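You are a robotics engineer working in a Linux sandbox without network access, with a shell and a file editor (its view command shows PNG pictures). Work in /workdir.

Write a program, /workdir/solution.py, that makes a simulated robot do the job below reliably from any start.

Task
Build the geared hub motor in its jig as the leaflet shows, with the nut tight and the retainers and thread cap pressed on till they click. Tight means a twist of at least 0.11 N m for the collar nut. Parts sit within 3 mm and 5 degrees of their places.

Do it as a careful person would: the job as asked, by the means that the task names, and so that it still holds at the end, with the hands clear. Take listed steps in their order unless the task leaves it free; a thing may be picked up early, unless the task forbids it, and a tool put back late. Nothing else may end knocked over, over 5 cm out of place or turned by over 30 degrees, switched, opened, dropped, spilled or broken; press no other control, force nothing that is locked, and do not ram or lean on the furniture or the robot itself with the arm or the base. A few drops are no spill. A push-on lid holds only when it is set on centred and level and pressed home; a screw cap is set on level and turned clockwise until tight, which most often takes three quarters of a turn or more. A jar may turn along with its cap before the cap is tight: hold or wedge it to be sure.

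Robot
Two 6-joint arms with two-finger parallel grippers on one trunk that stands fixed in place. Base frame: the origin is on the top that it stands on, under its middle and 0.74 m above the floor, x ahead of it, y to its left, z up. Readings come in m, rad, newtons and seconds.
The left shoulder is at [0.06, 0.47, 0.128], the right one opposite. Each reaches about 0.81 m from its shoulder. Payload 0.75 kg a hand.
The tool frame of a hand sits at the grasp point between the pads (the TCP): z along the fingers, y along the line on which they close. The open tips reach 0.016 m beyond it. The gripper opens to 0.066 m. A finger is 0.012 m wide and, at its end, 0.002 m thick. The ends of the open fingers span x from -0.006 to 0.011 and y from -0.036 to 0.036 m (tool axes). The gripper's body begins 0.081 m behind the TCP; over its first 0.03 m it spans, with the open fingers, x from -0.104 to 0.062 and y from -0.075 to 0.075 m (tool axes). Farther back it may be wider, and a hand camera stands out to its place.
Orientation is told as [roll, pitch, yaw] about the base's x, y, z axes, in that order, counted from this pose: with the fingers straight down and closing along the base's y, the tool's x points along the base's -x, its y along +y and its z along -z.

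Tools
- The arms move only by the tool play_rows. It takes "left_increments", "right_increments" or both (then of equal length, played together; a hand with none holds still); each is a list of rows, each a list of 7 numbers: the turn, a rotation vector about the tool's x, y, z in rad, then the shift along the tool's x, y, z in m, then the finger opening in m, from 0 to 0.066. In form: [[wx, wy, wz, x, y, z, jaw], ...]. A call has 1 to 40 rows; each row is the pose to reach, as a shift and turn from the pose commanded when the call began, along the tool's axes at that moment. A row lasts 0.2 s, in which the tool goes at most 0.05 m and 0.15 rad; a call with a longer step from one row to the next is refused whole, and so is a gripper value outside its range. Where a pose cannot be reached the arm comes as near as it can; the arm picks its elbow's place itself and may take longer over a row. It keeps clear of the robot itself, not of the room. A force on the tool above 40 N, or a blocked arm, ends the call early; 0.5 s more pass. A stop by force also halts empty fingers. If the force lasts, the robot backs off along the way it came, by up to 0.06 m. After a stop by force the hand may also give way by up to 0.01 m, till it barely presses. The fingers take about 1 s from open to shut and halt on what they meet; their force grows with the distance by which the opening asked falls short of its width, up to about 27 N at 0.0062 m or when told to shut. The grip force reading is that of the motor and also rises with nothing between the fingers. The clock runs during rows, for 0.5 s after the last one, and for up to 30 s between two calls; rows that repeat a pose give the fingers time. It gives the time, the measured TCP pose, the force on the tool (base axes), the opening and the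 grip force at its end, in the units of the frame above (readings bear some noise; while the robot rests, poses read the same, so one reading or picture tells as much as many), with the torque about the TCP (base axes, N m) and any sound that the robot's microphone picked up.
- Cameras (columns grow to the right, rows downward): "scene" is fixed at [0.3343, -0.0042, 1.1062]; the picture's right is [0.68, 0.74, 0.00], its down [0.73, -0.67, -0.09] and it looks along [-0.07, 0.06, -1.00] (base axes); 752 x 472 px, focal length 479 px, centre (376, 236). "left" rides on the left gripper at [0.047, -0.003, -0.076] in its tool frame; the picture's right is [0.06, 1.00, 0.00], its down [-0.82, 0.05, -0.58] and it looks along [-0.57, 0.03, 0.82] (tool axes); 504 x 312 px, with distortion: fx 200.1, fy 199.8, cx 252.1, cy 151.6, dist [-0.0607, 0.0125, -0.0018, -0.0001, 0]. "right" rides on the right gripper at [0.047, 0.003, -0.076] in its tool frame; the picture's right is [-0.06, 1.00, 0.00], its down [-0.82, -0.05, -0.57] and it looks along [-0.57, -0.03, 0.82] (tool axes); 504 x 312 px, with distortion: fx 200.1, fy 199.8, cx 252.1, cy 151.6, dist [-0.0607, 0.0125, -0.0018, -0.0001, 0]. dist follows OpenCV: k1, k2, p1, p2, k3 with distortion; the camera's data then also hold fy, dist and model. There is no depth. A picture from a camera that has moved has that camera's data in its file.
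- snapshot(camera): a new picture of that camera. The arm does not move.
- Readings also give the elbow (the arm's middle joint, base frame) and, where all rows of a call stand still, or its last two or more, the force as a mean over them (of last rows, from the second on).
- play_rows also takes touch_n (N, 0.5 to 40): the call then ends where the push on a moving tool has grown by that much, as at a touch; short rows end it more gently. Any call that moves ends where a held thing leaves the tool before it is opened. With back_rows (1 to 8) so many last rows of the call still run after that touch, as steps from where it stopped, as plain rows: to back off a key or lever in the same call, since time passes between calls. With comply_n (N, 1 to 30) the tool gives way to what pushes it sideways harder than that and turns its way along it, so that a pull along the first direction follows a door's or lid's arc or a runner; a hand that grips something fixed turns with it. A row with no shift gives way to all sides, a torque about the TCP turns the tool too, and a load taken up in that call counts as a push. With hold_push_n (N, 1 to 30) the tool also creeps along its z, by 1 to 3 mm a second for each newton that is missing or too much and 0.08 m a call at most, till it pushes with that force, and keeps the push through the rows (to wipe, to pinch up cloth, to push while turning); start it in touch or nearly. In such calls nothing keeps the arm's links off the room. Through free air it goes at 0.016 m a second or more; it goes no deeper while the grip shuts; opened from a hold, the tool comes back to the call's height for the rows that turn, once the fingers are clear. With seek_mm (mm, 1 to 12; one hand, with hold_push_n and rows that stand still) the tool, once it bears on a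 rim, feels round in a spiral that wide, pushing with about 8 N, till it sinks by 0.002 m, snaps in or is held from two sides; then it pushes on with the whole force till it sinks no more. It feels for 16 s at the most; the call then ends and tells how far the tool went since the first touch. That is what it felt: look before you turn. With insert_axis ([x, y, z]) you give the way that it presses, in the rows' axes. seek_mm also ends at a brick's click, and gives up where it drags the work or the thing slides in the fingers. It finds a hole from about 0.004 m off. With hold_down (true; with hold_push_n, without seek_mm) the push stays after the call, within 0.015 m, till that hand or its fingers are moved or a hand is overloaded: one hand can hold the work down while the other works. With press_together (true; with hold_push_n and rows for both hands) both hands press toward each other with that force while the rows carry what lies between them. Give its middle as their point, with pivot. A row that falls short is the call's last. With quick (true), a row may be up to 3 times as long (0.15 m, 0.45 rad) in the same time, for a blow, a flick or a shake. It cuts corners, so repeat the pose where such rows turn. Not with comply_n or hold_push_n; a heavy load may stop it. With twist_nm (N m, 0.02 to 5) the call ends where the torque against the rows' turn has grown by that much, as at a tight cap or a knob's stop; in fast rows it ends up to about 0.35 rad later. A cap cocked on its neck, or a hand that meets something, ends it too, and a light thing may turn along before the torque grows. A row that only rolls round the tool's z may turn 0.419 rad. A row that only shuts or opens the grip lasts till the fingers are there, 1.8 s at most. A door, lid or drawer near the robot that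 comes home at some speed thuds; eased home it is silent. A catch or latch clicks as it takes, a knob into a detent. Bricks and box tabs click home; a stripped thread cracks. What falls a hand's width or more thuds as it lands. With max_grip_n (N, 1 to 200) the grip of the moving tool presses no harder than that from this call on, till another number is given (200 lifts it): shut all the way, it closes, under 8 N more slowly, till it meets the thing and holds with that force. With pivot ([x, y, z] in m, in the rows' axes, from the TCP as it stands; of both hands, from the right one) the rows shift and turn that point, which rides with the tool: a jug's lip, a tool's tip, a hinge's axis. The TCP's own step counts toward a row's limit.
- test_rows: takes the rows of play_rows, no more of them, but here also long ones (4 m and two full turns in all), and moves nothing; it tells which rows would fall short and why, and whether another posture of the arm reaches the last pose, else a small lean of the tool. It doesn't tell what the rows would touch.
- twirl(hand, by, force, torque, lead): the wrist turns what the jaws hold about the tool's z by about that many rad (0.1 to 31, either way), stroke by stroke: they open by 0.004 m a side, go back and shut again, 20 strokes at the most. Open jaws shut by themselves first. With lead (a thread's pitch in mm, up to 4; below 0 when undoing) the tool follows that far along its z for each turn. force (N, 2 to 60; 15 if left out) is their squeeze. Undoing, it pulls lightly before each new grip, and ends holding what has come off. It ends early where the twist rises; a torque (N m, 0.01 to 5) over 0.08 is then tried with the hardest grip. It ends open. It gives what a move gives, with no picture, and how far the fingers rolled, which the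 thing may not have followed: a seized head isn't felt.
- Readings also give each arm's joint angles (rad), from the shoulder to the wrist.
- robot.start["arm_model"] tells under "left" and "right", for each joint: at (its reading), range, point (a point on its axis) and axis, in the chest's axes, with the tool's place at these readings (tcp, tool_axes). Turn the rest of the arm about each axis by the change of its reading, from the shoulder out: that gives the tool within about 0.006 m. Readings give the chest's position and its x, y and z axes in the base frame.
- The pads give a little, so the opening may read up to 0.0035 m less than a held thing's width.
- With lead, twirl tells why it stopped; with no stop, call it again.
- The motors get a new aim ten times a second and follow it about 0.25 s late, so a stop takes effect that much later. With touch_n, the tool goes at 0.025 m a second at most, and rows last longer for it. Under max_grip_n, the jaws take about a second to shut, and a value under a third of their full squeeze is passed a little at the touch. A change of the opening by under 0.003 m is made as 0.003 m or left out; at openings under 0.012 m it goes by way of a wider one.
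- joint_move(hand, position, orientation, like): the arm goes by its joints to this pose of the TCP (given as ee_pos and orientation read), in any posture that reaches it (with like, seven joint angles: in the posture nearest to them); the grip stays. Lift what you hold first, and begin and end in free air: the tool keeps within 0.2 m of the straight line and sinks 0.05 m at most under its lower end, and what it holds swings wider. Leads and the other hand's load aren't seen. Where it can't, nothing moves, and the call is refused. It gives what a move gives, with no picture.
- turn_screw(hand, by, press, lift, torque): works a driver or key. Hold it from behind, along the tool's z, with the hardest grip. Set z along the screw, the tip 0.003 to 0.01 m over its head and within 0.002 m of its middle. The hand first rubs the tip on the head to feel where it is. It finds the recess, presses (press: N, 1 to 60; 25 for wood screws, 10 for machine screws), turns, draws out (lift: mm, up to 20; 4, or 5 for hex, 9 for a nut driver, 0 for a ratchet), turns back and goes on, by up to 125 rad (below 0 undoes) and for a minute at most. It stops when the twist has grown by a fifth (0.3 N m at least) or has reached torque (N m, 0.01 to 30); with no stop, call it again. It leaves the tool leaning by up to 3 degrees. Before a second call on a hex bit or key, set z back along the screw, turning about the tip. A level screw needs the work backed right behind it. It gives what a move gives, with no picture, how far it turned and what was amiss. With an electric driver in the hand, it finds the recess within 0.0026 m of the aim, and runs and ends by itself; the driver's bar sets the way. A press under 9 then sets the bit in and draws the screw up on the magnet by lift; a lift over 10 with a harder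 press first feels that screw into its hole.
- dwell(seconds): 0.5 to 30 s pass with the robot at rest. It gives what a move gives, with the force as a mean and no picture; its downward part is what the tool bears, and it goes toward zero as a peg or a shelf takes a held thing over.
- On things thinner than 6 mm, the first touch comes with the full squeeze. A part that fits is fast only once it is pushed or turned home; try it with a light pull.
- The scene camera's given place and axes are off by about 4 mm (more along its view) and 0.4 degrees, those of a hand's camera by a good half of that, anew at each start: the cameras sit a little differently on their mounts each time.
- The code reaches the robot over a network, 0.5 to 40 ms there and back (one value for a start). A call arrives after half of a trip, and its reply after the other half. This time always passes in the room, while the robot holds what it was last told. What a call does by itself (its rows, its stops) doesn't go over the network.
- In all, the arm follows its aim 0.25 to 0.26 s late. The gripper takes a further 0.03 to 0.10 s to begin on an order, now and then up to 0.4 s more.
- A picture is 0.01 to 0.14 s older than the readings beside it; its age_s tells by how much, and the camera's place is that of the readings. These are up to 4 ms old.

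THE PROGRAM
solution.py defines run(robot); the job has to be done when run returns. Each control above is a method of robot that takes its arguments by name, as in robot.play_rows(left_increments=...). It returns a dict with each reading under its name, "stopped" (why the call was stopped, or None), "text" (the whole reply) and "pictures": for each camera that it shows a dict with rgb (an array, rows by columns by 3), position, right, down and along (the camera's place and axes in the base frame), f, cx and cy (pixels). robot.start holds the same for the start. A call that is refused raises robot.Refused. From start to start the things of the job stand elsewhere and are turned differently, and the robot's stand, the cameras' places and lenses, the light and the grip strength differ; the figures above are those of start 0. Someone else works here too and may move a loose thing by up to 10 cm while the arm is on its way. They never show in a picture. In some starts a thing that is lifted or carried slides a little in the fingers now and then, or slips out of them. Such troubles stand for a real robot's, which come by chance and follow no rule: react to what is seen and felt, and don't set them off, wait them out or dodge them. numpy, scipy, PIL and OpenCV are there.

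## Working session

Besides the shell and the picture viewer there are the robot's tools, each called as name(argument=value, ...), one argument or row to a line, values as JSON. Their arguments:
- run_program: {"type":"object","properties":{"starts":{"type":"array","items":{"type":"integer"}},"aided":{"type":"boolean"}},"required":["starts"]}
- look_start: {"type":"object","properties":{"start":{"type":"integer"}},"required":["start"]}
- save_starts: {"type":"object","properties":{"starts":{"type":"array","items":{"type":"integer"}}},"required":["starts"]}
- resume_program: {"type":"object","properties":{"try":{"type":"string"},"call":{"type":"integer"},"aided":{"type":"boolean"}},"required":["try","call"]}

Start 0 reads:
time_s: 0.0
left_ee_pos: [0.3578, 0.2127, 0.226]
left_orientation: [0.009, 0.014, -0.003]
left_ft_force: [-0.4, 0.1, 0.4]
left_wrist_torque: [0.03, 0.01, -0.04]
left_gripper_width: 0.0661
left_grasp_force: 0.0
left_joint angles: [0.71, 0.127, 0.0, 1.419, 0.003, 1.613, 0.707]
left_elbow: [0.1331, 0.4071, 0.418]
right_ee_pos: [0.3393, -0.0957, 0.225]
right_orientation: [-0.014, 0.01, 0.005]
right_ft_force: [-0.5, 0.4, -0.2]
right_wrist_torque: [0.01, -0.04, -0.01]
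right_gripper_width: 0.0661
right_grasp_force: 0.0
right_joint angles: [0.929, 0.408, 0.0, 1.012, 0.002, 1.738, 0.923]
right_elbow: [0.1639, -0.331, 0.3801]
chest position: [0.0001, -0.0, 0.128]
chest axes: [[1.0, 0.0004, 0.0], [-0.0004, 1.0, 0.0], [0.0, 0.0, 1.0]]
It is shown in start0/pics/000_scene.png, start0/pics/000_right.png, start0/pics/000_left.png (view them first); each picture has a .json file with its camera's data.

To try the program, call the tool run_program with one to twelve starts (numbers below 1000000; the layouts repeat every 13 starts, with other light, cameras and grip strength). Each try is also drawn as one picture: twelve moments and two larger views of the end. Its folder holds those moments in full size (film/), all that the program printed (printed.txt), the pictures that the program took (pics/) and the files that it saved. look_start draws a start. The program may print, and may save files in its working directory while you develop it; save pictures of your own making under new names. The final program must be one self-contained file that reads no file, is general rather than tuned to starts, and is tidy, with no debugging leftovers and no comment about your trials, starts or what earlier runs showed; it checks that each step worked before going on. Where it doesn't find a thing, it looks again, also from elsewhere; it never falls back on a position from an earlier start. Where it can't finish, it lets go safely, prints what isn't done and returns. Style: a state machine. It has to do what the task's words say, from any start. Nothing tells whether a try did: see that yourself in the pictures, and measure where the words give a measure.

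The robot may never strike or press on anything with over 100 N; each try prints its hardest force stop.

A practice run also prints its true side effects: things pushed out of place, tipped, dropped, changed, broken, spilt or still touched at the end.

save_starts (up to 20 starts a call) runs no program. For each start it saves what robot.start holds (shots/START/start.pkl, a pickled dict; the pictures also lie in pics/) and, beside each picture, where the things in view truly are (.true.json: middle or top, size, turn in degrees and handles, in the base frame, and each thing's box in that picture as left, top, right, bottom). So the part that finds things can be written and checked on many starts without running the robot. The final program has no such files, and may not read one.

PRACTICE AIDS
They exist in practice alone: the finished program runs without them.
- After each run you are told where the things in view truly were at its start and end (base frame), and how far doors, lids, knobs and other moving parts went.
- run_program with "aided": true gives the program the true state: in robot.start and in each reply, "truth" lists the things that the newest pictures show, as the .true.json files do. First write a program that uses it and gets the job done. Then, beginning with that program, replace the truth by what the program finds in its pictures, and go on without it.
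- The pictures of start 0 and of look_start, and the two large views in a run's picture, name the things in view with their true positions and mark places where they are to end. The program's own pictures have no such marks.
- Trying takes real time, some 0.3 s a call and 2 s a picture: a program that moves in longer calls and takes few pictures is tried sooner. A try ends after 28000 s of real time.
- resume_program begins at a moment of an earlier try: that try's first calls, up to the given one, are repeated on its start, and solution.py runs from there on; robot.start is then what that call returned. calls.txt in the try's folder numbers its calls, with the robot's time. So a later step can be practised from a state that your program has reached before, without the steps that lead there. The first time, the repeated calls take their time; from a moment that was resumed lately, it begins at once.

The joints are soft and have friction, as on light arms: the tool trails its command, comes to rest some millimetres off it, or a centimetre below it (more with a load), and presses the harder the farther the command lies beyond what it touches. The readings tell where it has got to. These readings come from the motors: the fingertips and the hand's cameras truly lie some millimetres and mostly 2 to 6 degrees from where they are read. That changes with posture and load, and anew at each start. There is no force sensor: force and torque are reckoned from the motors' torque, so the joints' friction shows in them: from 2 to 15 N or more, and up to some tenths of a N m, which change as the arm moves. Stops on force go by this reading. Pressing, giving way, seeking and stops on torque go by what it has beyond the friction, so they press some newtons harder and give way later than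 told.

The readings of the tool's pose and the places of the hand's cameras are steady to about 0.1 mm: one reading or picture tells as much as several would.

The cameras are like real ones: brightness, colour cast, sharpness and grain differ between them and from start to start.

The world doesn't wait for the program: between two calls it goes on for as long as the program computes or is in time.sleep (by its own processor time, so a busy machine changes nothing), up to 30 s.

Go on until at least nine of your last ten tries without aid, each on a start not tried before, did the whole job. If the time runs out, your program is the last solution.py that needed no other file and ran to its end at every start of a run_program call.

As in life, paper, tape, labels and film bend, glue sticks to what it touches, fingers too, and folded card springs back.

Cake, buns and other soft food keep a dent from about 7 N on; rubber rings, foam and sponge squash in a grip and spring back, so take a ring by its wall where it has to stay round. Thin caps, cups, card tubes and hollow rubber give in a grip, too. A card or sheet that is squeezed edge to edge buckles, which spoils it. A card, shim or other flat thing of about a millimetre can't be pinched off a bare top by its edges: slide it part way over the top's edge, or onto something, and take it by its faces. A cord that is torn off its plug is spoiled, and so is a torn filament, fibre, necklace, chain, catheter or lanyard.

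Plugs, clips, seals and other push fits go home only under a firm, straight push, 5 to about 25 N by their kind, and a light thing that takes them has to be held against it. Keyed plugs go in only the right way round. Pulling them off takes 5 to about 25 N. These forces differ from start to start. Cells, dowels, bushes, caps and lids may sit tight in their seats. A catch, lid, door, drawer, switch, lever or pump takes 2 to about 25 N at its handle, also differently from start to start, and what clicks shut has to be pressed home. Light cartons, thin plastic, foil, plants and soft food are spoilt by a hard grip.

```bash
cd /workdir; ls -laR . | head -50; cat start0/pics/*.json; nproc; free -g
```

```text
.:
total 16
drwxr-xr-x  4 agent agent 4096 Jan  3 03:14 .
drwxr-xr-x 22 root  root  4096 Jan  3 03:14 ..
drwxr-xr-x  2 agent agent 4096 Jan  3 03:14 pics
drwxr-xr-x  3 agent agent 4096 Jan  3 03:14 start0

./pics:
total 8
drwxr-xr-x 2 agent agent 4096 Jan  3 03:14 .
drwxr-xr-x 4 agent agent 4096 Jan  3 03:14 ..

./start0:
total 12
drwxr-xr-x 3 agent agent 4096 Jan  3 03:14 .
drwxr-xr-x 4 agent agent 4096 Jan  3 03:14 ..
drwxr-xr-x 2 agent agent 4096 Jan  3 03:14 pics

./start0/pics:
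total 992
drwxr-xr-x 2 agent agent   4096 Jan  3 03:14 .
drwxr-xr-x 3 agent agent   4096 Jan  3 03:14 ..
-rw-r--r-- 1 agent agent    275 Jan  1  1970 000_left.json
-rw-r--r-- 1 agent agent 237979 Jan  1  1970 000_left.png
-rw-r--r-- 1 agent agent    278 Jan  1  1970 000_right.json
-rw-r--r-- 1 agent agent 191698 Jan  1  1970 000_right.png
-rw-r--r-- 1 agent agent    197 Jan  1  1970 000_scene.json
-rw-r--r-- 1 agent agent 558784 Jan  1  1970 000_scene.png
{"position": [0.3114, 0.2094, 0.3014], "right": [-0.0567, 0.9983, 0.01], "down": [0.8245, 0.0412, 0.5644], "along": [0.563, 0.0403, -0.8255], "f": 200.1, "cx": 252.1, "cy": 151.6, "fy": 199.8, "dist": [-0.0607, 0.0125, -0.0018, -0.0001, 0], "model": "radial", "age_s": 0.046}{"position": [0.2928, -0.092, 0.3024], "right": [0.0541, 0.9984, -0.0139], "down": [0.8234, -0.0368, 0.5663], "along": [0.5649, -0.042, -0.824], "f": 200.1, "cx": 252.1, "cy": 151.6, "fy": 199.8, "dist": [-0.0607, 0.0125, -0.0018, -0.0001, 0], "model": "radial", "age_s": 0.032}{"position": [0.3343, -0.0042, 1.1062], "right": [0.6758, 0.7371, 0.0], "down": [0.7338, -0.6728, -0.094], "along": [-0.0693, 0.0635, -0.9956], "f": 479.1, "cx": 376.0, "cy": 236.0, "age_s": 0.045}2
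               total        used        free      shared  buff/cache   available
Mem:               3           0           3           0           0           3
Swap:              0           0           0
```

View /workdir/start0/pics/000_scene.png

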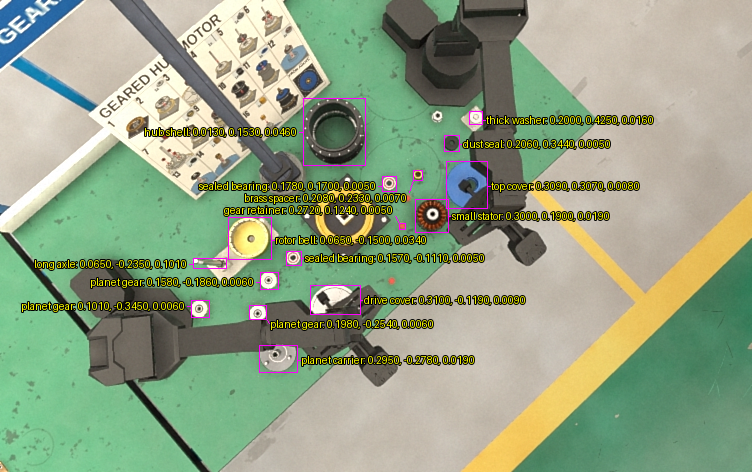

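View /workdir/start0/pics/000_right.png

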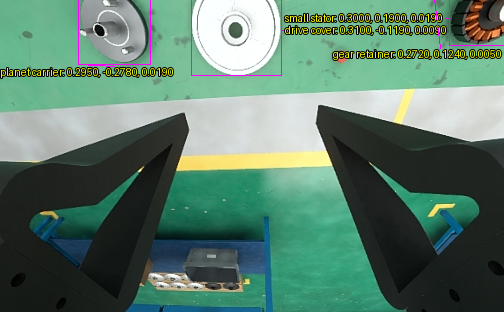

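View /workdir/start0/pics/000_left.png

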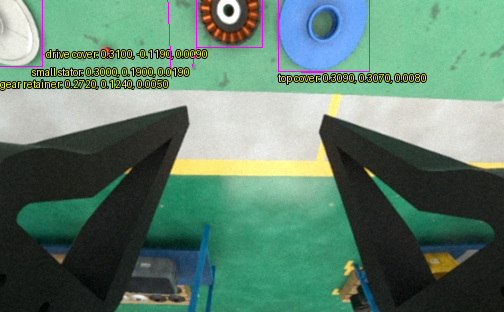

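save_starts(
  starts=[0,1,2,3,4,5,6,7,8,9,10,11,12],
)

```text
shots/0: start.pkl, pics/000_scene.true.json, pics/000_right.true.json, pics/000_left.true.json
shots/1: start.pkl, pics/000_scene.true.json, pics/000_right.true.json, pics/000_left.true.json
shots/2: start.pkl, pics/000_scene.true.json, pics/000_right.true.json, pics/000_left.true.json
shots/3: start.pkl, pics/000_scene.true.json, pics/000_right.true.json, pics/000_left.true.json
shots/4: start.pkl, pics/000_scene.true.json, pics/000_right.true.json, pics/000_left.true.json
shots/5: start.pkl, pics/000_scene.true.json, pics/000_right.true.json, pics/000_left.true.json
shots/6: start.pkl, pics/000_scene.true.json, pics/000_right.true.json, pics/000_left.true.json
shots/7: start.pkl, pics/000_scene.true.json, pics/000_right.true.json, pics/000_left.true.json
shots/8: start.pkl, pics/000_scene.true.json, pics/000_right.true.json, pics/000_left.true.json
shots/9: start.pkl, pics/000_scene.true.json, pics/000_right.true.json, pics/000_left.true.json
shots/10: start.pkl, pics/000_scene.true.json, pics/000_right.true.json, pics/000_left.true.json
shots/11: start.pkl, pics/000_scene.true.json, pics/000_right.true.json, pics/000_left.true.json
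shots/12: start.pkl, pics/000_scene.true.json, pics/000_right.true.json, pics/000_left.true.json
```

look_start(
  start=1,
)

```text
time_s: 0.0
left_ee_pos: [0.2939, 0.1965, 0.3023]
left_orientation: [0.012, 0.01, -0.002]
left_ft_force: [0.1, -1.0, -0.6]
left_wrist_torque: [0.02, 0.01, -0.01]
left_gripper_width: 0.0659
left_grasp_force: 0.1
left_joint angles: [0.864, 0.047, 0.0, 1.265, 0.0, 1.847, 0.86]
left_elbow: [0.108, 0.4142, 0.4252]
right_ee_pos: [0.3389, -0.0972, 0.2251]
right_orientation: [-0.012, 0.009, 0.005]
right_ft_force: [-0.8, 0.4, -0.6]
right_wrist_torque: [0.02, -0.03, 0.0]
right_gripper_width: 0.0659
right_grasp_force: 0.0
right_joint angles: [0.929, 0.4, 0.0, 1.026, 0.0, 1.731, 0.923]
right_elbow: [0.1629, -0.3328, 0.3811]
chest position: [-0.0001, -0.0002, 0.1279]
chest axes: [[1.0, 0.0004, 0.0], [-0.0004, 1.0, 0.0], [0.0, 0.0, 1.0]]
pictures: runs/002_start1/pics/000_scene.png, runs/002_start1/pics/000_right.png, runs/002_start1/pics/000_left.png
```

```bash
cd /workdir; ls -R shots/0; cat shots/0/pics/000_scene.true.json; echo; cat shots/0/pics/000_right.true.json; python3 -c "
import pickle
d=pickle.load(open('shots/0/start.pkl','rb'))
for k,v in d.items():
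    if k!='pictures': print(k,':',v)
for k,v in d['pictures'].items():
    print(k,{a:(b if a!='rgb' else b.shape) for a,b in v.items()})
"; python3 -V; pip list 2>/dev/null
```

```text
shots/0:
pics
start.pkl

shots/0/pics:
000_left.json
000_left.png
000_left.true.json
000_right.json
000_right.png
000_right.true.json
000_scene.json
000_scene.png
000_scene.true.json
{"time_s": 0.0, "things": [{"name": "drive cover", "centre": [0.31, -0.119, 0.009], "size": [0.114, 0.114, 0.018], "yaw": 90.0, "tilt": 0, "foot_top_z": [0.0, 0.018], "box": [310, 285, 360, 314]}, {"name": "sealed bearing", "centre": [0.157, -0.111, 0.005], "size": [0.032, 0.032, 0.01], "yaw": 121.0, "tilt": 0, "foot_top_z": [0.0, 0.01], "box": [286, 251, 301, 265]}, {"name": "long axle", "centre": [0.065, -0.235, 0.101], "size": [0.017, 0.017, 0.186], "yaw": 90.0, "tilt": 0, "foot_top_z": [0.008, 0.194], "box": [193, 258, 226, 268]}, {"name": "planet carrier", "centre": [0.295, -0.278, 0.019], "size": [0.084, 0.084, 0.038], "yaw": 61.0, "tilt": 0, "foot_top_z": [0.0, 0.038], "box": [259, 345, 297, 372]}, {"name": "planet gear", "centre": [0.158, -0.186, 0.006], "size": [0.035, 0.035, 0.012], "yaw": 77.0, "tilt": 0, "foot_top_z": [0.0, 0.012], "box": [260, 272, 278, 289]}, {"name": "planet gear", "centre": [0.198, -0.254, 0.006], "size": [0.035, 0.035, 0.012], "yaw": 71.0, "tilt": 0, "foot_top_z": [0.0, 0.012], "box": [249, 305, 266, 319]}, {"name": "planet gear", "centre": [0.101, -0.345, 0.006], "size": [0.035, 0.035, 0.012], "yaw": 58.0, "tilt": 0, "foot_top_z": [0.0, 0.012], "box": [191, 300, 209, 317]}, {"name": "rotor bell", "centre": [0.065, -0.15, 0.034], "size": [0.09, 0.09, 0.051], "yaw": 90.0, "tilt": 0, "foot_top_z": [0.008, 0.059], "box": [228, 217, 271, 259]}, {"name": "small stator", "centre":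 [0.3, 0.19, 0.019], "size": [0.075, 0.075, 0.038], "yaw": 85.0, "tilt": 0, "foot_top_z": [0.0, 0.038], "box": [415, 199, 448, 232]}, {"name": "hub shell", "centre": [0.013, 0.153, 0.046], "size": [0.134, 0.134, 0.091], "yaw": 70.0, "tilt": 0, "foot_top_z": [0.0, 0.091], "box": [303, 98, 365, 165]}, {"name": "top cover", "centre": [0.309, 0.307, 0.008], "size": [0.114, 0.114, 0.016], "yaw": 93.0, "tilt": 0, "foot_top_z": [0.0, 0.016], "box": [446, 161, 487, 208]}, {"name": "sealed bearing", "centre": [0.178, 0.17, 0.005], "size": [0.032, 0.032, 0.01], "yaw": 122.0, "tilt": 0, "foot_top_z": [0.0, 0.01], "box": [382, 176, 396, 191]}, {"name": "dust seal", "centre": [0.206, 0.344, 0.005], "size": [0.036, 0.036, 0.009], "yaw": 107.0, "tilt": 0, "foot_top_z": [0.0, 0.009], "box": [444, 135, 459, 151]}, {"name": "brass spacer", "centre": [0.208, 0.233, 0.007], "size": [0.02, 0.02, 0.014], "yaw": 60.0, "tilt": 0, "foot_top_z": [0.0, 0.014], "box": [413, 170, 422, 180]}, {"name": "thick washer", "centre": [0.2, 0.425, 0.016], "size": [0.03, 0.03, 0.004], "yaw": 90.0, "tilt": 0, "foot_top_z": [0.014, 0.018], "box": [469, 111, 482, 124]}, {"name": "gear retainer", "centre": [0.272, 0.124, 0.005], "size": [0.014, 0.014, 0.009], "yaw": 80.0, "tilt": 0, "foot_top_z": [0.0, 0.009], "box": [399, 223, 405, 229]}]}
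{"time_s": 0.0, "things": [{"name": "drive cover", "centre": [0.31, -0.119, 0.009], "size": [0.114, 0.114, 0.018], "yaw": 90.0, "tilt": 0, "foot_top_z": [0.0, 0.018], "box": [191, -18, 281, 75]}, {"name": "sealed bearing", "centre": [0.157, -0.111, 0.005], "size": [0.032, 0.032, 0.01], "yaw": 121.0, "tilt": 0, "foot_top_z": [0.0, 0.01]}, {"name": "long axle", "centre": [0.065, -0.235, 0.101], "size": [0.017, 0.017, 0.186], "yaw": 90.0, "tilt": 0, "foot_top_z": [0.008, 0.194]}, {"name": "planet carrier", "centre": [0.295, -0.278, 0.019], "size": [0.084, 0.084, 0.038], "yaw": 61.0, "tilt": 0, "foot_top_z": [0.0, 0.038], "box": [78, -13, 150, 64]}, {"name": "planet gear", "centre": [0.158, -0.186, 0.006], "size": [0.035, 0.035, 0.012], "yaw": 77.0, "tilt": 0, "foot_top_z": [0.0, 0.012]}, {"name": "planet gear", "centre": [0.198, -0.254, 0.006], "size": [0.035, 0.035, 0.012], "yaw": 71.0, "tilt": 0, "foot_top_z": [0.0, 0.012]}, {"name": "planet gear", "centre": [0.101, -0.345, 0.006], "size": [0.035, 0.035, 0.012], "yaw": 58.0, "tilt": 0, "foot_top_z": [0.0, 0.012]}, {"name": "rotor bell", "centre": [0.065, -0.15, 0.034], "size": [0.09, 0.09, 0.051], "yaw": 90.0, "tilt": 0, "foot_top_z": [0.008, 0.059]}, {"name": "small stator", "centre": [0.3, 0.19, 0.019], "size": [0.075, 0.075, 0.038], "yaw": 85.0, "tilt": 0, "foot_top_z": [0.0, 0.038], "box": [449, -13, 517, 45]}, {"name": "hub shell", "centre": [0.013, 0.153, 0.046], "size": [0.134, 0.134, 0.091], "yaw": 70.0, "tilt": 0, "foot_top_z": [0.0, 0.091]}, {"name": "top cover", "centre": [0.309, 0.307, 0.008], "size": [0.114, 0.114, 0.016], "yaw": 93.0, "tilt": 0, "foot_top_z": [0.0, 0.016]}, {"name": "sealed bearing", "centre": [0.178, 0.17, 0.005], "size": [0.032, 0.032, 0.01], "yaw": 122.0, "tilt": 0, "foot_top_z": [0.0, 0.01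]}, {"name": "dust seal", "centre": [0.206, 0.344, 0.005], "size": [0.036, 0.036, 0.009], "yaw": 107.0, "tilt": 0, "foot_top_z": [0.0, 0.009]}, {"name": "brass spacer", "centre": [0.208, 0.233, 0.007], "size": [0.02, 0.02, 0.014], "yaw": 60.0, "tilt": 0, "foot_top_z": [0.0, 0.014]}, {"name": "thick washer", "centre": [0.2, 0.425, 0.016], "size": [0.03, 0.03, 0.004], "yaw": 90.0, "tilt": 0, "foot_top_z": [0.014, 0.018]}, {"name": "gear retainer", "centre": [0.272, 0.124, 0.005], "size": [0.014, 0.014, 0.009], "yaw": 80.0, "tilt": 0, "foot_top_z": [0.0, 0.009], "box": [433, -14, 447, -10]}]}stopped : None
text : time_s: 0.0
left_ee_pos: [0.3578, 0.2127, 0.226]
left_orientation: [0.009, 0.014, -0.003]
left_ft_force: [-0.4, 0.1, 0.4]
left_wrist_torque: [0.03, 0.01, -0.04]
left_gripper_width: 0.0661
left_grasp_force: 0.0
left_joint angles: [0.71, 0.127, 0.0, 1.419, 0.003, 1.613, 0.707]
left_elbow: [0.1331, 0.4071, 0.418]
right_ee_pos: [0.3393, -0.0957, 0.225]
right_orientation: [-0.014, 0.01, 0.005]
right_ft_force: [-0.5, 0.4, -0.2]
right_wrist_torque: [0.01, -0.04, -0.01]
right_gripper_width: 0.0661
right_grasp_force: 0.0
right_joint angles: [0.929, 0.408, 0.0, 1.012, 0.002, 1.738, 0.923]
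right_elbow: [0.1639, -0.331, 0.3801]
chest position: [0.0001, -0.0, 0.128]
chest axes: [[1.0, 0.0004, 0.0], [-0.0004, 1.0, 0.0], [0.0, 0.0, 1.0]]
time_s : 0.0
left_ee_pos : [0.3578, 0.2127, 0.226]
left_orientation : [0.009, 0.014, -0.003]
left_ft_force : [-0.4, 0.1, 0.4]
left_wrist_torque : [0.03, 0.01, -0.04]
left_gripper_width : 0.0661
left_grasp_force : 0.0
left_joint angles : [0.71, 0.127, 0.0, 1.419, 0.003, 1.613, 0.707]
left_elbow : [0.1331, 0.4071, 0.418]
right_ee_pos : [0.3393, -0.0957, 0.225]
right_orientation : [-0.014, 0.01, 0.005]
right_ft_force : [-0.5, 0.4, -0.2]
right_wrist_torque : [0.01, -0.04, -0.01]
right_gripper_width : 0.0661
right_grasp_force : 0.0
right_joint angles : [0.929, 0.408, 0.0, 1.012, 0.002, 1.738, 0.923]
right_elbow : [0.1639, -0.331, 0.3801]
chest position : [0.0001, -0.0, 0.128]
chest axes : [[1.0, 0.0004, 0.0], [-0.0004, 1.0, 0.0], [0.0, 0.0, 1.0]]
arm_model : {'left': {'at': [0.71087, 0.12689, 0.0, 1.41825, 0.00279, 1.61303, 0.70703], 'range': [[-3.05433, 3.05433], [-1.81514, 1.22173], [0.0, 0.0], [0.03491, 3.10669], [-3.05433, 3.05433], [-1.8326, 2.19911], [-3.05433, 3.05433]], 'point': [[0.06, 0.47, -0.048], [0.06, 0.47, 0.0], [0.06, 0.47, 0.0], [0.1335, 0.4067, 0.2901], [0.285, 0.2762, 0.2952], [0.3608, 0.211, 0.2977], [0.3593, 0.2119, 0.193]], 'axis': [[0.0, 0.0, -1.0], [0.6525, 0.7578, 0.0], [0.0, 0.0, 0.0], [0.6525, 0.7578, 0.0], [-0.7575, 0.6523, -0.0255], [0.6526, 0.7577, -0.0028], [0.0144, -0.0088, 0.9999]], 'slides': [False, False, False, False, False, False, False], 'tcp': [0.358, 0.2127, 0.098], 'tool_axes': [[-0.9999, 0.0032, 0.0137], [0.0033, 1.0, 0.0087], [-0.0136, 0.0088, -0.9999]]}, 'right': {'at': [0.92939, 0.40806, 0.0, 1.01281, 0.00122, 1.73905, 0.92328], 'range': [[-3.05433, 3.05433], [-1.81514, 1.22173], [0.0,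 0.0], [0.03491, 3.10669], [-3.05433, 3.05433], [-1.8326, 2.19911], [-3.05433, 3.05433]], 'point': [[0.06, -0.47, -0.048], [0.06, -0.47, 0.0], [0.06, -0.47, 0.0], [0.1639, -0.3308, 0.2518], [0.2823, -0.1724, 0.2817], [0.3414, -0.0932, 0.2966], [0.3402, -0.0946, 0.1919]], 'axis': [[0.0, 0.0, 1.0], [-0.8012, 0.5984, 0.0], [0.0, 0.0, 0.0], [-0.8012, 0.5984, 0.0], [0.5917, 0.7922, 0.1495], [-0.8013, 0.5982, 0.0012], [-0.0118, -0.0138, -0.9998]], 'slides': [False, False, False, False, False, False, False], 'tcp': [0.3391, -0.0959, 0.0969], 'tool_axes': [[-0.9999, -0.0054, 0.0111], [-0.0055, 0.9999, -0.0138], [-0.011, -0.0138, -0.9998]]}}
scene {'position': array([ 0.3343, -0.0042,  1.1062]), 'right': array([0.6758, 0.7371, 0.    ]), 'down': array([ 0.7338, -0.6728, -0.094 ]), 'along': array([-0.0693,  0.0635, -0.9956]), 'f': 479.1, 'cx': 376.0, 'cy': 236.0, 'age_s': 0.045, 'rgb': (472, 752, 3)}
right {'position': array([ 0.2928, -0.092 ,  0.3024]), 'right': array([ 0.0541,  0.9984, -0.0139]), 'down': array([ 0.8234, -0.0368,  0.5663]), 'along': array([ 0.5649, -0.042 , -0.824 ]), 'f': 200.1, 'cx': 252.1, 'cy': 151.6, 'fy': 199.8, 'dist': array([-0.0607,  0.0125, -0.0018, -0.0001,  0.    ]), 'model': 'radial', 'age_s': 0.032, 'rgb': (312, 504, 3)}
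left {'position': array([0.3114, 0.2094, 0.3014]), 'right': array([-0.0567,  0.9983,  0.01  ]), 'down': array([0.8245, 0.0412, 0.5644]), 'along': array([ 0.563 ,  0.0403, -0.8255]), 'f': 200.1, 'cx': 252.1, 'cy': 151.6, 'fy': 199.8, 'dist': array([-0.0607,  0.0125, -0.0018, -0.0001,  0.    ]), 'model': 'radial', 'age_s': 0.046, 'rgb': (312, 504, 3)}
Python 3.13.15
```

View /workdir/runs/002_start1/pics/000_scene.png

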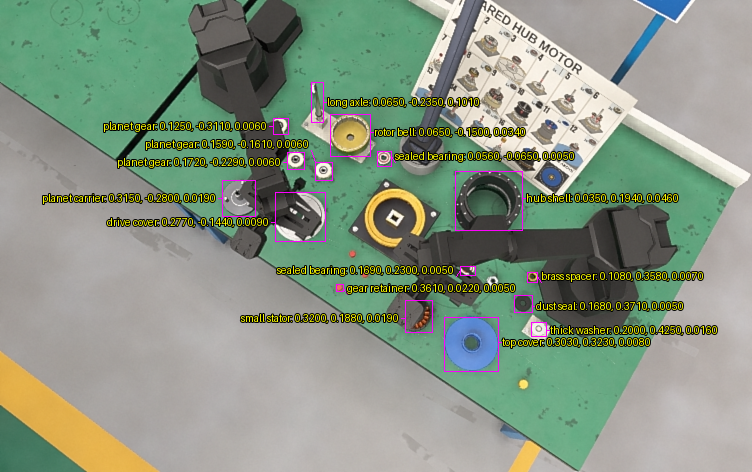

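```bash
cd /workdir; mkdir -p v; cat > tools.py <<'E'
import pickle, json, numpy as np, cv2
def load(s): return pickle.load(open(f'/workdir/shots/{s}/start.pkl','rb'))
def truth(s): return json.load(open(f'/workdir/shots/{s}/pics/000_scene.true.json'))['things']
def save(p,rgb): cv2.imwrite(p,cv2.cvtColor(np.ascontiguousarray(rgb),cv2.COLOR_RGB2BGR))
def ortho(pic,z=0.0,x0=-0.3,x1=0.45,y0=-0.6,y1=0.6,res=0.001):
    xs=np.arange(x1,x0,-res); ys=np.arange(y1,y0,-res)
    X,Y=np.meshgrid(xs,ys,indexing='ij')
    P=np.stack([X,Y,np.full_like(X,z)],-1)-np.array(pic['position'])
    d=P@np.array(pic['along'])
    u=P@np.array(pic['right'])/d*pic['f']+pic['cx']; v=P@np.array(pic['down'])/d*pic['f']+pic['cy']
    return cv2.remap(pic['rgb'],u.astype(np.float32),v.astype(np.float32),cv2.INTER_CUBIC)
E
python3 -c "
from tools import *
ims=[]
for s in range(13):
    d=load(s); p=d['pictures']['scene']
    print(s,p['position'],p['along'],p['f'],d['left_ee_pos'],d['right_ee_pos'])
    o=ortho(p); save(f'v/o{s}.png',o); ims.append(cv2.resize(o,None,fx=.55,fy=.55,interpolation=cv2.INTER_AREA))
save('v/oall.png',np.vstack([np.hstack(ims[i*3:i*3+3]) for i in range(4)]))
names={}
for s in range(13):
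    for t in truth(s): names.setdefault(t['name'],[]).append((s,t['centre'],t['yaw'],t['size']))
for n,v in names.items():
    print(n,len(v),v[0][3]); print('   ',' '.join(f'{s}:({c[0]:.3f},{c[1]:.3f},{y:.0f})' for s,c,y,_ in v))
"
```

```text
0 [ 0.3343 -0.0042  1.1062] [-0.0693  0.0635 -0.9956] 479.1 [0.3578, 0.2127, 0.226] [0.3393, -0.0957, 0.225]
1 [0.5416 0.2391 1.3863] [-0.2271 -0.1524 -0.9619] 648.4 [0.2939, 0.1965, 0.3023] [0.3389, -0.0972, 0.2251]
2 [0.67   0.8639 1.0207] [-0.3198 -0.6328 -0.7052] 648.4 [0.3059, 0.177, 0.2597] [0.3292, -0.1255, 0.2252]
3 [0.3696 0.0372 1.0816] [-0.1307  0.0168 -0.9913] 486.3 [0.3159, 0.1574, 0.2256] [0.3287, -0.1276, 0.2249]
4 [0.8893 0.6758 1.0766] [-0.4552 -0.515  -0.7263] 648.4 [0.3331, 0.1154, 0.2459] [0.3016, -0.1826, 0.2897]
5 [ 0.4648 -0.1948  0.9931] [-0.2237  0.2575 -0.94  ] 469.1 [0.3477, 0.231, 0.2265] [0.282, -0.0592, 0.2628]
6 [ 0.3217 -0.2465  1.0544] [-0.0813  0.2096 -0.9744] 505.3 [0.3392, 0.0957, 0.2252] [0.3533, -0.2218, 0.2262]
7 [0.3119 0.0101 1.085 ] [-0.0534  0.0254 -0.9982] 424.7 [0.3541, 0.2207, 0.2255] [0.3239, -0.1384, 0.2256]
8 [0.2987 0.0178 1.0825] [-0.0831 -0.002  -0.9965] 476.0 [0.3336, 0.2522, 0.2691] [0.3364, -0.1049, 0.2252]
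9 [ 0.4088 -0.1922  1.0809] [-0.1633  0.13   -0.978 ] 493.6 [0.3508, 0.0365, 0.2254] [0.302, -0.2897, 0.3022]
10 [ 0.8456 -0.7467  0.3614] [-0.6319  0.7372 -0.2392] 648.4 [0.3319, 0.1178, 0.2558] [0.3249, -0.1364, 0.2255]
11 [0.7375 0.4792 0.7496] [-0.4998 -0.5103 -0.6999] 572.1 [0.3153, 0.1579, 0.2254] [0.3324, -0.1183, 0.2558]
12 [0.5887 0.487  0.9048] [-0.336  -0.4323 -0.8368] 510.7 [0.3172, 0.2728, 0.3134] [0.2869, -0.0331, 0.2709]
drive cover 13 [0.114, 0.114, 0.018]
    0:(0.310,-0.119,90) 1:(0.277,-0.144,92) 2:(0.313,-0.159,92) 3:(0.299,-0.140,96) 4:(0.329,-0.217,87) 5:(0.311,-0.124,79) 6:(0.288,-0.176,98) 7:(0.291,-0.172,78) 8:(0.302,-0.142,74) 9:(0.295,-0.217,94) 10:(0.282,-0.170,96) 11:(0.304,-0.229,88) 12:(0.278,-0.113,88)
sealed bearing 25 [0.032, 0.032, 0.01]
    0:(0.157,-0.111,121) 0:(0.178,0.170,122) 1:(0.056,-0.065,90) 1:(0.169,0.230,123) 2:(0.052,-0.112,92) 2:(0.235,0.128,56) 3:(0.156,-0.081,109) 3:(0.144,0.219,106) 4:(0.236,-0.151,96) 4:(0.269,0.111,87) 5:(0.187,0.223,108) 6:(0.155,-0.162,82) 6:(0.190,0.134,63) 7:(0.142,-0.071,87) 7:(0.176,0.157,98) 8:(0.176,-0.073,85) 8:(0.158,0.227,122) 9:(0.186,-0.222,97) 9:(0.169,0.126,114) 10:(0.182,-0.129,70) 10:(0.232,0.108,61) 11:(0.263,-0.128,97) 11:(0.194,0.154,105) 12:(0.150,-0.070,82) 12:(0.207,0.186,66)
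long axle 12 [0.017, 0.017, 0.186]
    0:(0.065,-0.235,90) 1:(0.065,-0.235,90) 2:(0.065,-0.285,90) 3:(0.065,-0.235,90) 4:(0.115,-0.285,90) 6:(0.065,-0.285,90) 7:(0.065,-0.235,90) 8:(0.065,-0.235,90) 9:(0.065,-0.335,90) 10:(0.065,-0.285,90) 11:(0.065,-0.285,90) 12:(0.065,-0.235,90)
planet carrier 13 [0.084, 0.084, 0.038]
    0:(0.295,-0.278,61) 1:(0.315,-0.280,111) 2:(0.306,-0.351,68) 3:(0.324,-0.304,101) 4:(0.343,-0.372,64) 5:(0.342,-0.267,90) 6:(0.301,-0.304,87) 7:(0.306,-0.302,90) 8:(0.281,-0.313,76) 9:(0.280,-0.354,99) 10:(0.276,-0.320,74) 11:(0.324,-0.366,93) 12:(0.306,-0.262,68)
planet gear 37 [0.035, 0.035, 0.012]
    0:(0.158,-0.186,77) 0:(0.198,-0.254,71) 0:(0.101,-0.345,58) 1:(0.159,-0.161,62) 1:(0.172,-0.229,60) 1:(0.125,-0.311,98) 2:(0.199,-0.331,76) 3:(0.154,-0.163,94) 3:(0.146,-0.247,104) 3:(0.068,-0.314,81) 4:(0.220,-0.225,122) 4:(0.228,-0.288,83) 4:(0.169,-0.387,82) 5:(0.183,-0.151,57) 5:(0.180,-0.220,120) 5:(0.229,-0.298,70) 6:(0.180,-0.222,87) 6:(0.215,-0.283,80) 6:(0.249,-0.391,109) 7:(0.172,-0.134,104) 7:(0.172,-0.210,113) 7:(0.166,-0.296,130) 8:(0.171,-0.174,105) 8:(0.154,-0.251,78) 8:(0.156,-0.310,86) 9:(0.179,-0.289,96) 9:(0.157,-0.346,79) 9:(0.266,-0.453,57) 10:(0.159,-0.194,92) 10:(0.128,-0.340,113) 10:(0.183,-0.417,71) 11:(0.153,-0.211,107) 11:(0.196,-0.306,83) 11:(0.208,-0.383,99) 12:(0.171,-0.147,72) 12:(0.184,-0.208,79) 12:(0.186,-0.336,118)
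rotor bell 13 [0.09, 0.09, 0.051]
    0:(0.065,-0.150,90) 1:(0.065,-0.150,90) 2:(0.065,-0.200,90) 3:(0.065,-0.150,90) 4:(0.115,-0.200,90) 5:(0.065,-0.150,90) 6:(0.065,-0.200,90) 7:(0.065,-0.150,90) 8:(0.065,-0.150,90) 9:(0.065,-0.250,90) 10:(0.065,-0.200,90) 11:(0.065,-0.200,90) 12:(0.065,-0.150,90)
small stator 13 [0.075, 0.075, 0.038]
    0:(0.300,0.190,85) 1:(0.320,0.188,105) 2:(0.336,0.155,105) 3:(0.317,0.183,77) 4:(0.352,0.104,89) 5:(0.317,0.181,103) 6:(0.322,0.105,84) 7:(0.330,0.154,89) 8:(0.296,0.191,98) 9:(0.284,0.085,86) 10:(0.322,0.110,75) 11:(0.321,0.133,110) 12:(0.335,0.201,99)
hub shell 13 [0.134, 0.134, 0.091]
    0:(0.013,0.153,70) 1:(0.035,0.194,72) 2:(0.018,0.166,110) 3:(0.022,0.229,85) 4:(0.062,0.160,95) 5:(0.047,0.225,108) 6:(0.006,0.179,71) 7:(0.016,0.147,76) 8:(-0.007,0.168,90) 9:(0.033,0.140,89) 10:(0.101,0.179,93) 11:(0.017,0.135,83) 12:(0.023,0.149,66)
top cover 13 [0.114, 0.114, 0.016]
    0:(0.309,0.307,93) 1:(0.303,0.323,88) 2:(0.293,0.292,92) 3:(0.312,0.321,98) 4:(0.351,0.282,102) 5:(0.296,0.323,83) 6:(0.279,0.258,93) 7:(0.320,0.304,91) 8:(0.304,0.332,87) 9:(0.304,0.206,92) 10:(0.310,0.277,82) 11:(0.322,0.290,90) 12:(0.286,0.320,91)
dust seal 13 [0.036, 0.036, 0.009]
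    0:(0.206,0.344,107) 1:(0.168,0.371,100) 2:(0.173,0.242,102) 3:(0.146,0.283,85) 4:(0.105,0.300,91) 5:(0.170,0.368,86) 6:(0.181,0.232,108) 7:(0.178,0.266,57) 8:(0.173,0.303,117) 9:(0.162,0.214,122) 10:(0.098,0.322,97) 11:(0.142,0.325,65) 12:(0.152,0.375,90)
brass spacer 13 [0.02, 0.02, 0.014]
    0:(0.208,0.233,60) 1:(0.108,0.358,97) 2:(-0.016,0.288,105) 3:(0.125,0.337,74) 4:(0.204,0.165,83) 5:(0.179,0.281,95) 6:(0.041,0.308,81) 7:(-0.005,0.325,118) 8:(0.059,0.305,59) 9:(0.071,0.270,105) 10:(0.216,0.249,85) 11:(0.049,0.315,96) 12:(0.087,0.331,54)
thick washer 12 [0.03, 0.03, 0.004]
    0:(0.200,0.425,90) 1:(0.200,0.425,90) 2:(0.200,0.375,90) 3:(0.200,0.425,90) 4:(0.250,0.375,90) 5:(0.200,0.425,90) 6:(0.200,0.375,90) 7:(0.200,0.425,90) 8:(0.200,0.425,90) 10:(0.200,0.375,90) 11:(0.200,0.375,90) 12:(0.200,0.425,90)
gear retainer 18 [0.014, 0.014, 0.009]
    0:(0.272,0.124,80) 1:(0.361,0.022,87) 2:(0.345,-0.019,102) 2:(0.306,-0.066,112) 2:(0.337,0.038,92) 3:(0.362,0.026,109) 4:(0.332,-0.094,76) 5:(0.219,-0.100,93) 5:(0.347,0.105,54) 5:(0.294,0.108,104) 6:(0.305,-0.056,86) 7:(0.329,-0.071,123) 8:(0.335,-0.019,50) 9:(0.304,-0.120,127) 9:(0.186,-0.172,99) 10:(0.341,-0.041,79) 11:(0.322,-0.051,69) 12:(0.195,-0.084,78)
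```

View /workdir/v/oall.png

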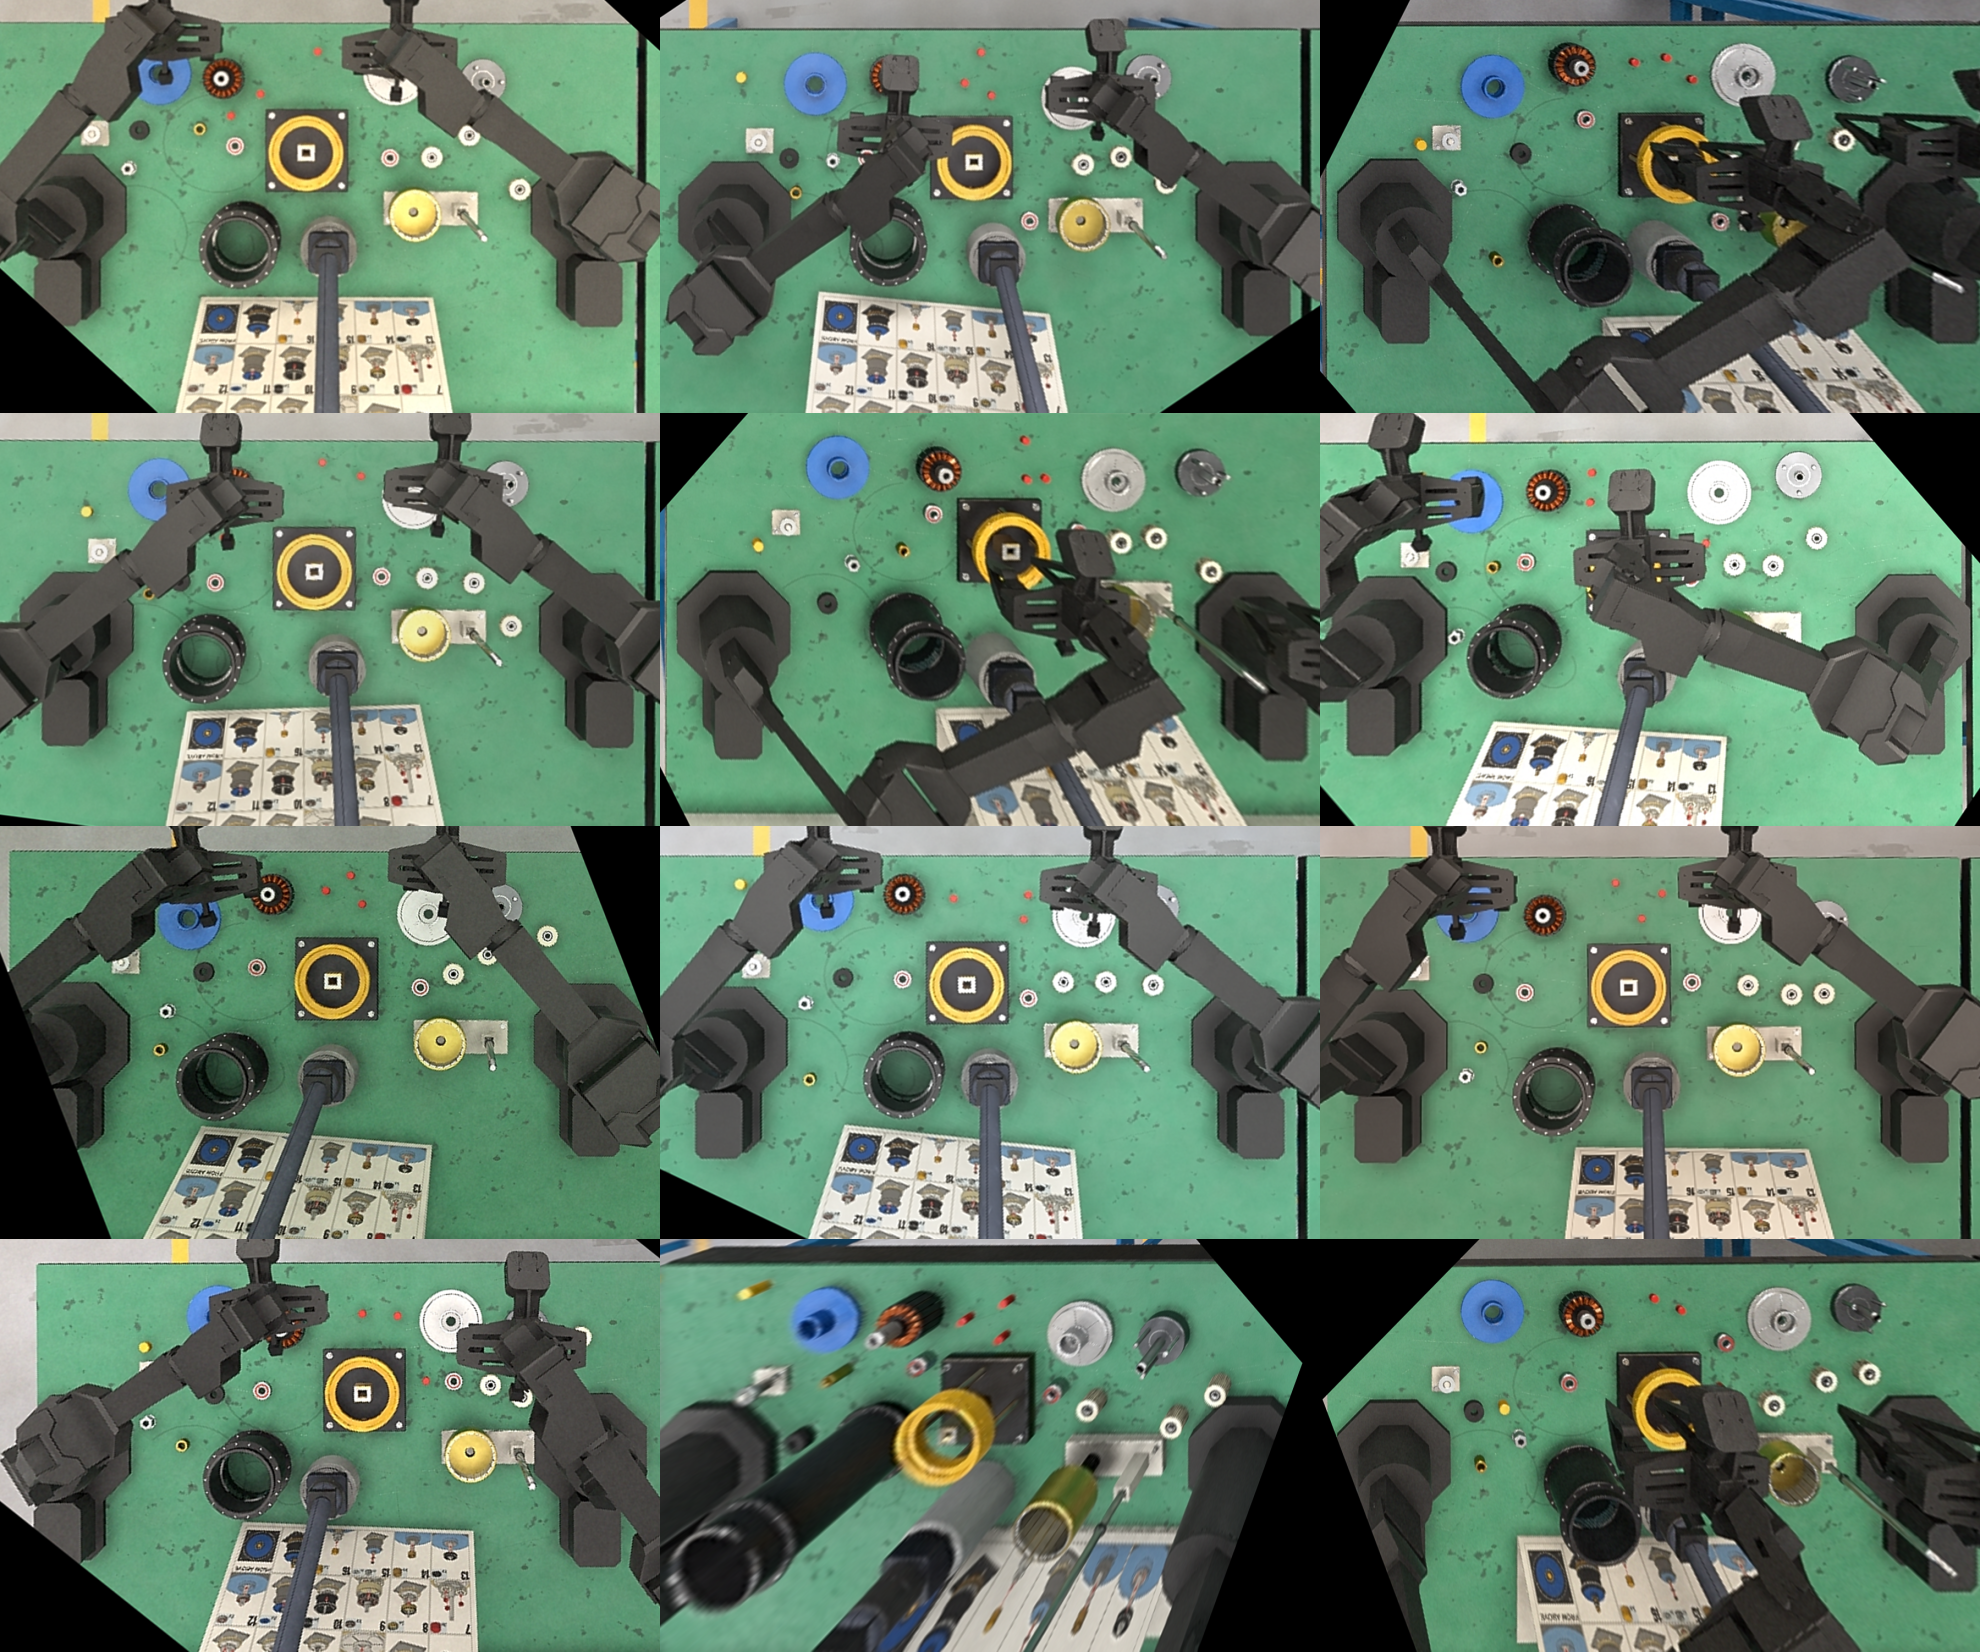

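```bash
cd /workdir; python3 -c "
from tools import *
for s in (10,11,2,8):
    d=load(s); p=d['pictures']['scene']
    save(f'v/s{s}.png',cv2.resize(p['rgb'],None,fx=2.4,fy=2.4,interpolation=cv2.INTER_CUBIC))
"
```

```text
(no output)
```

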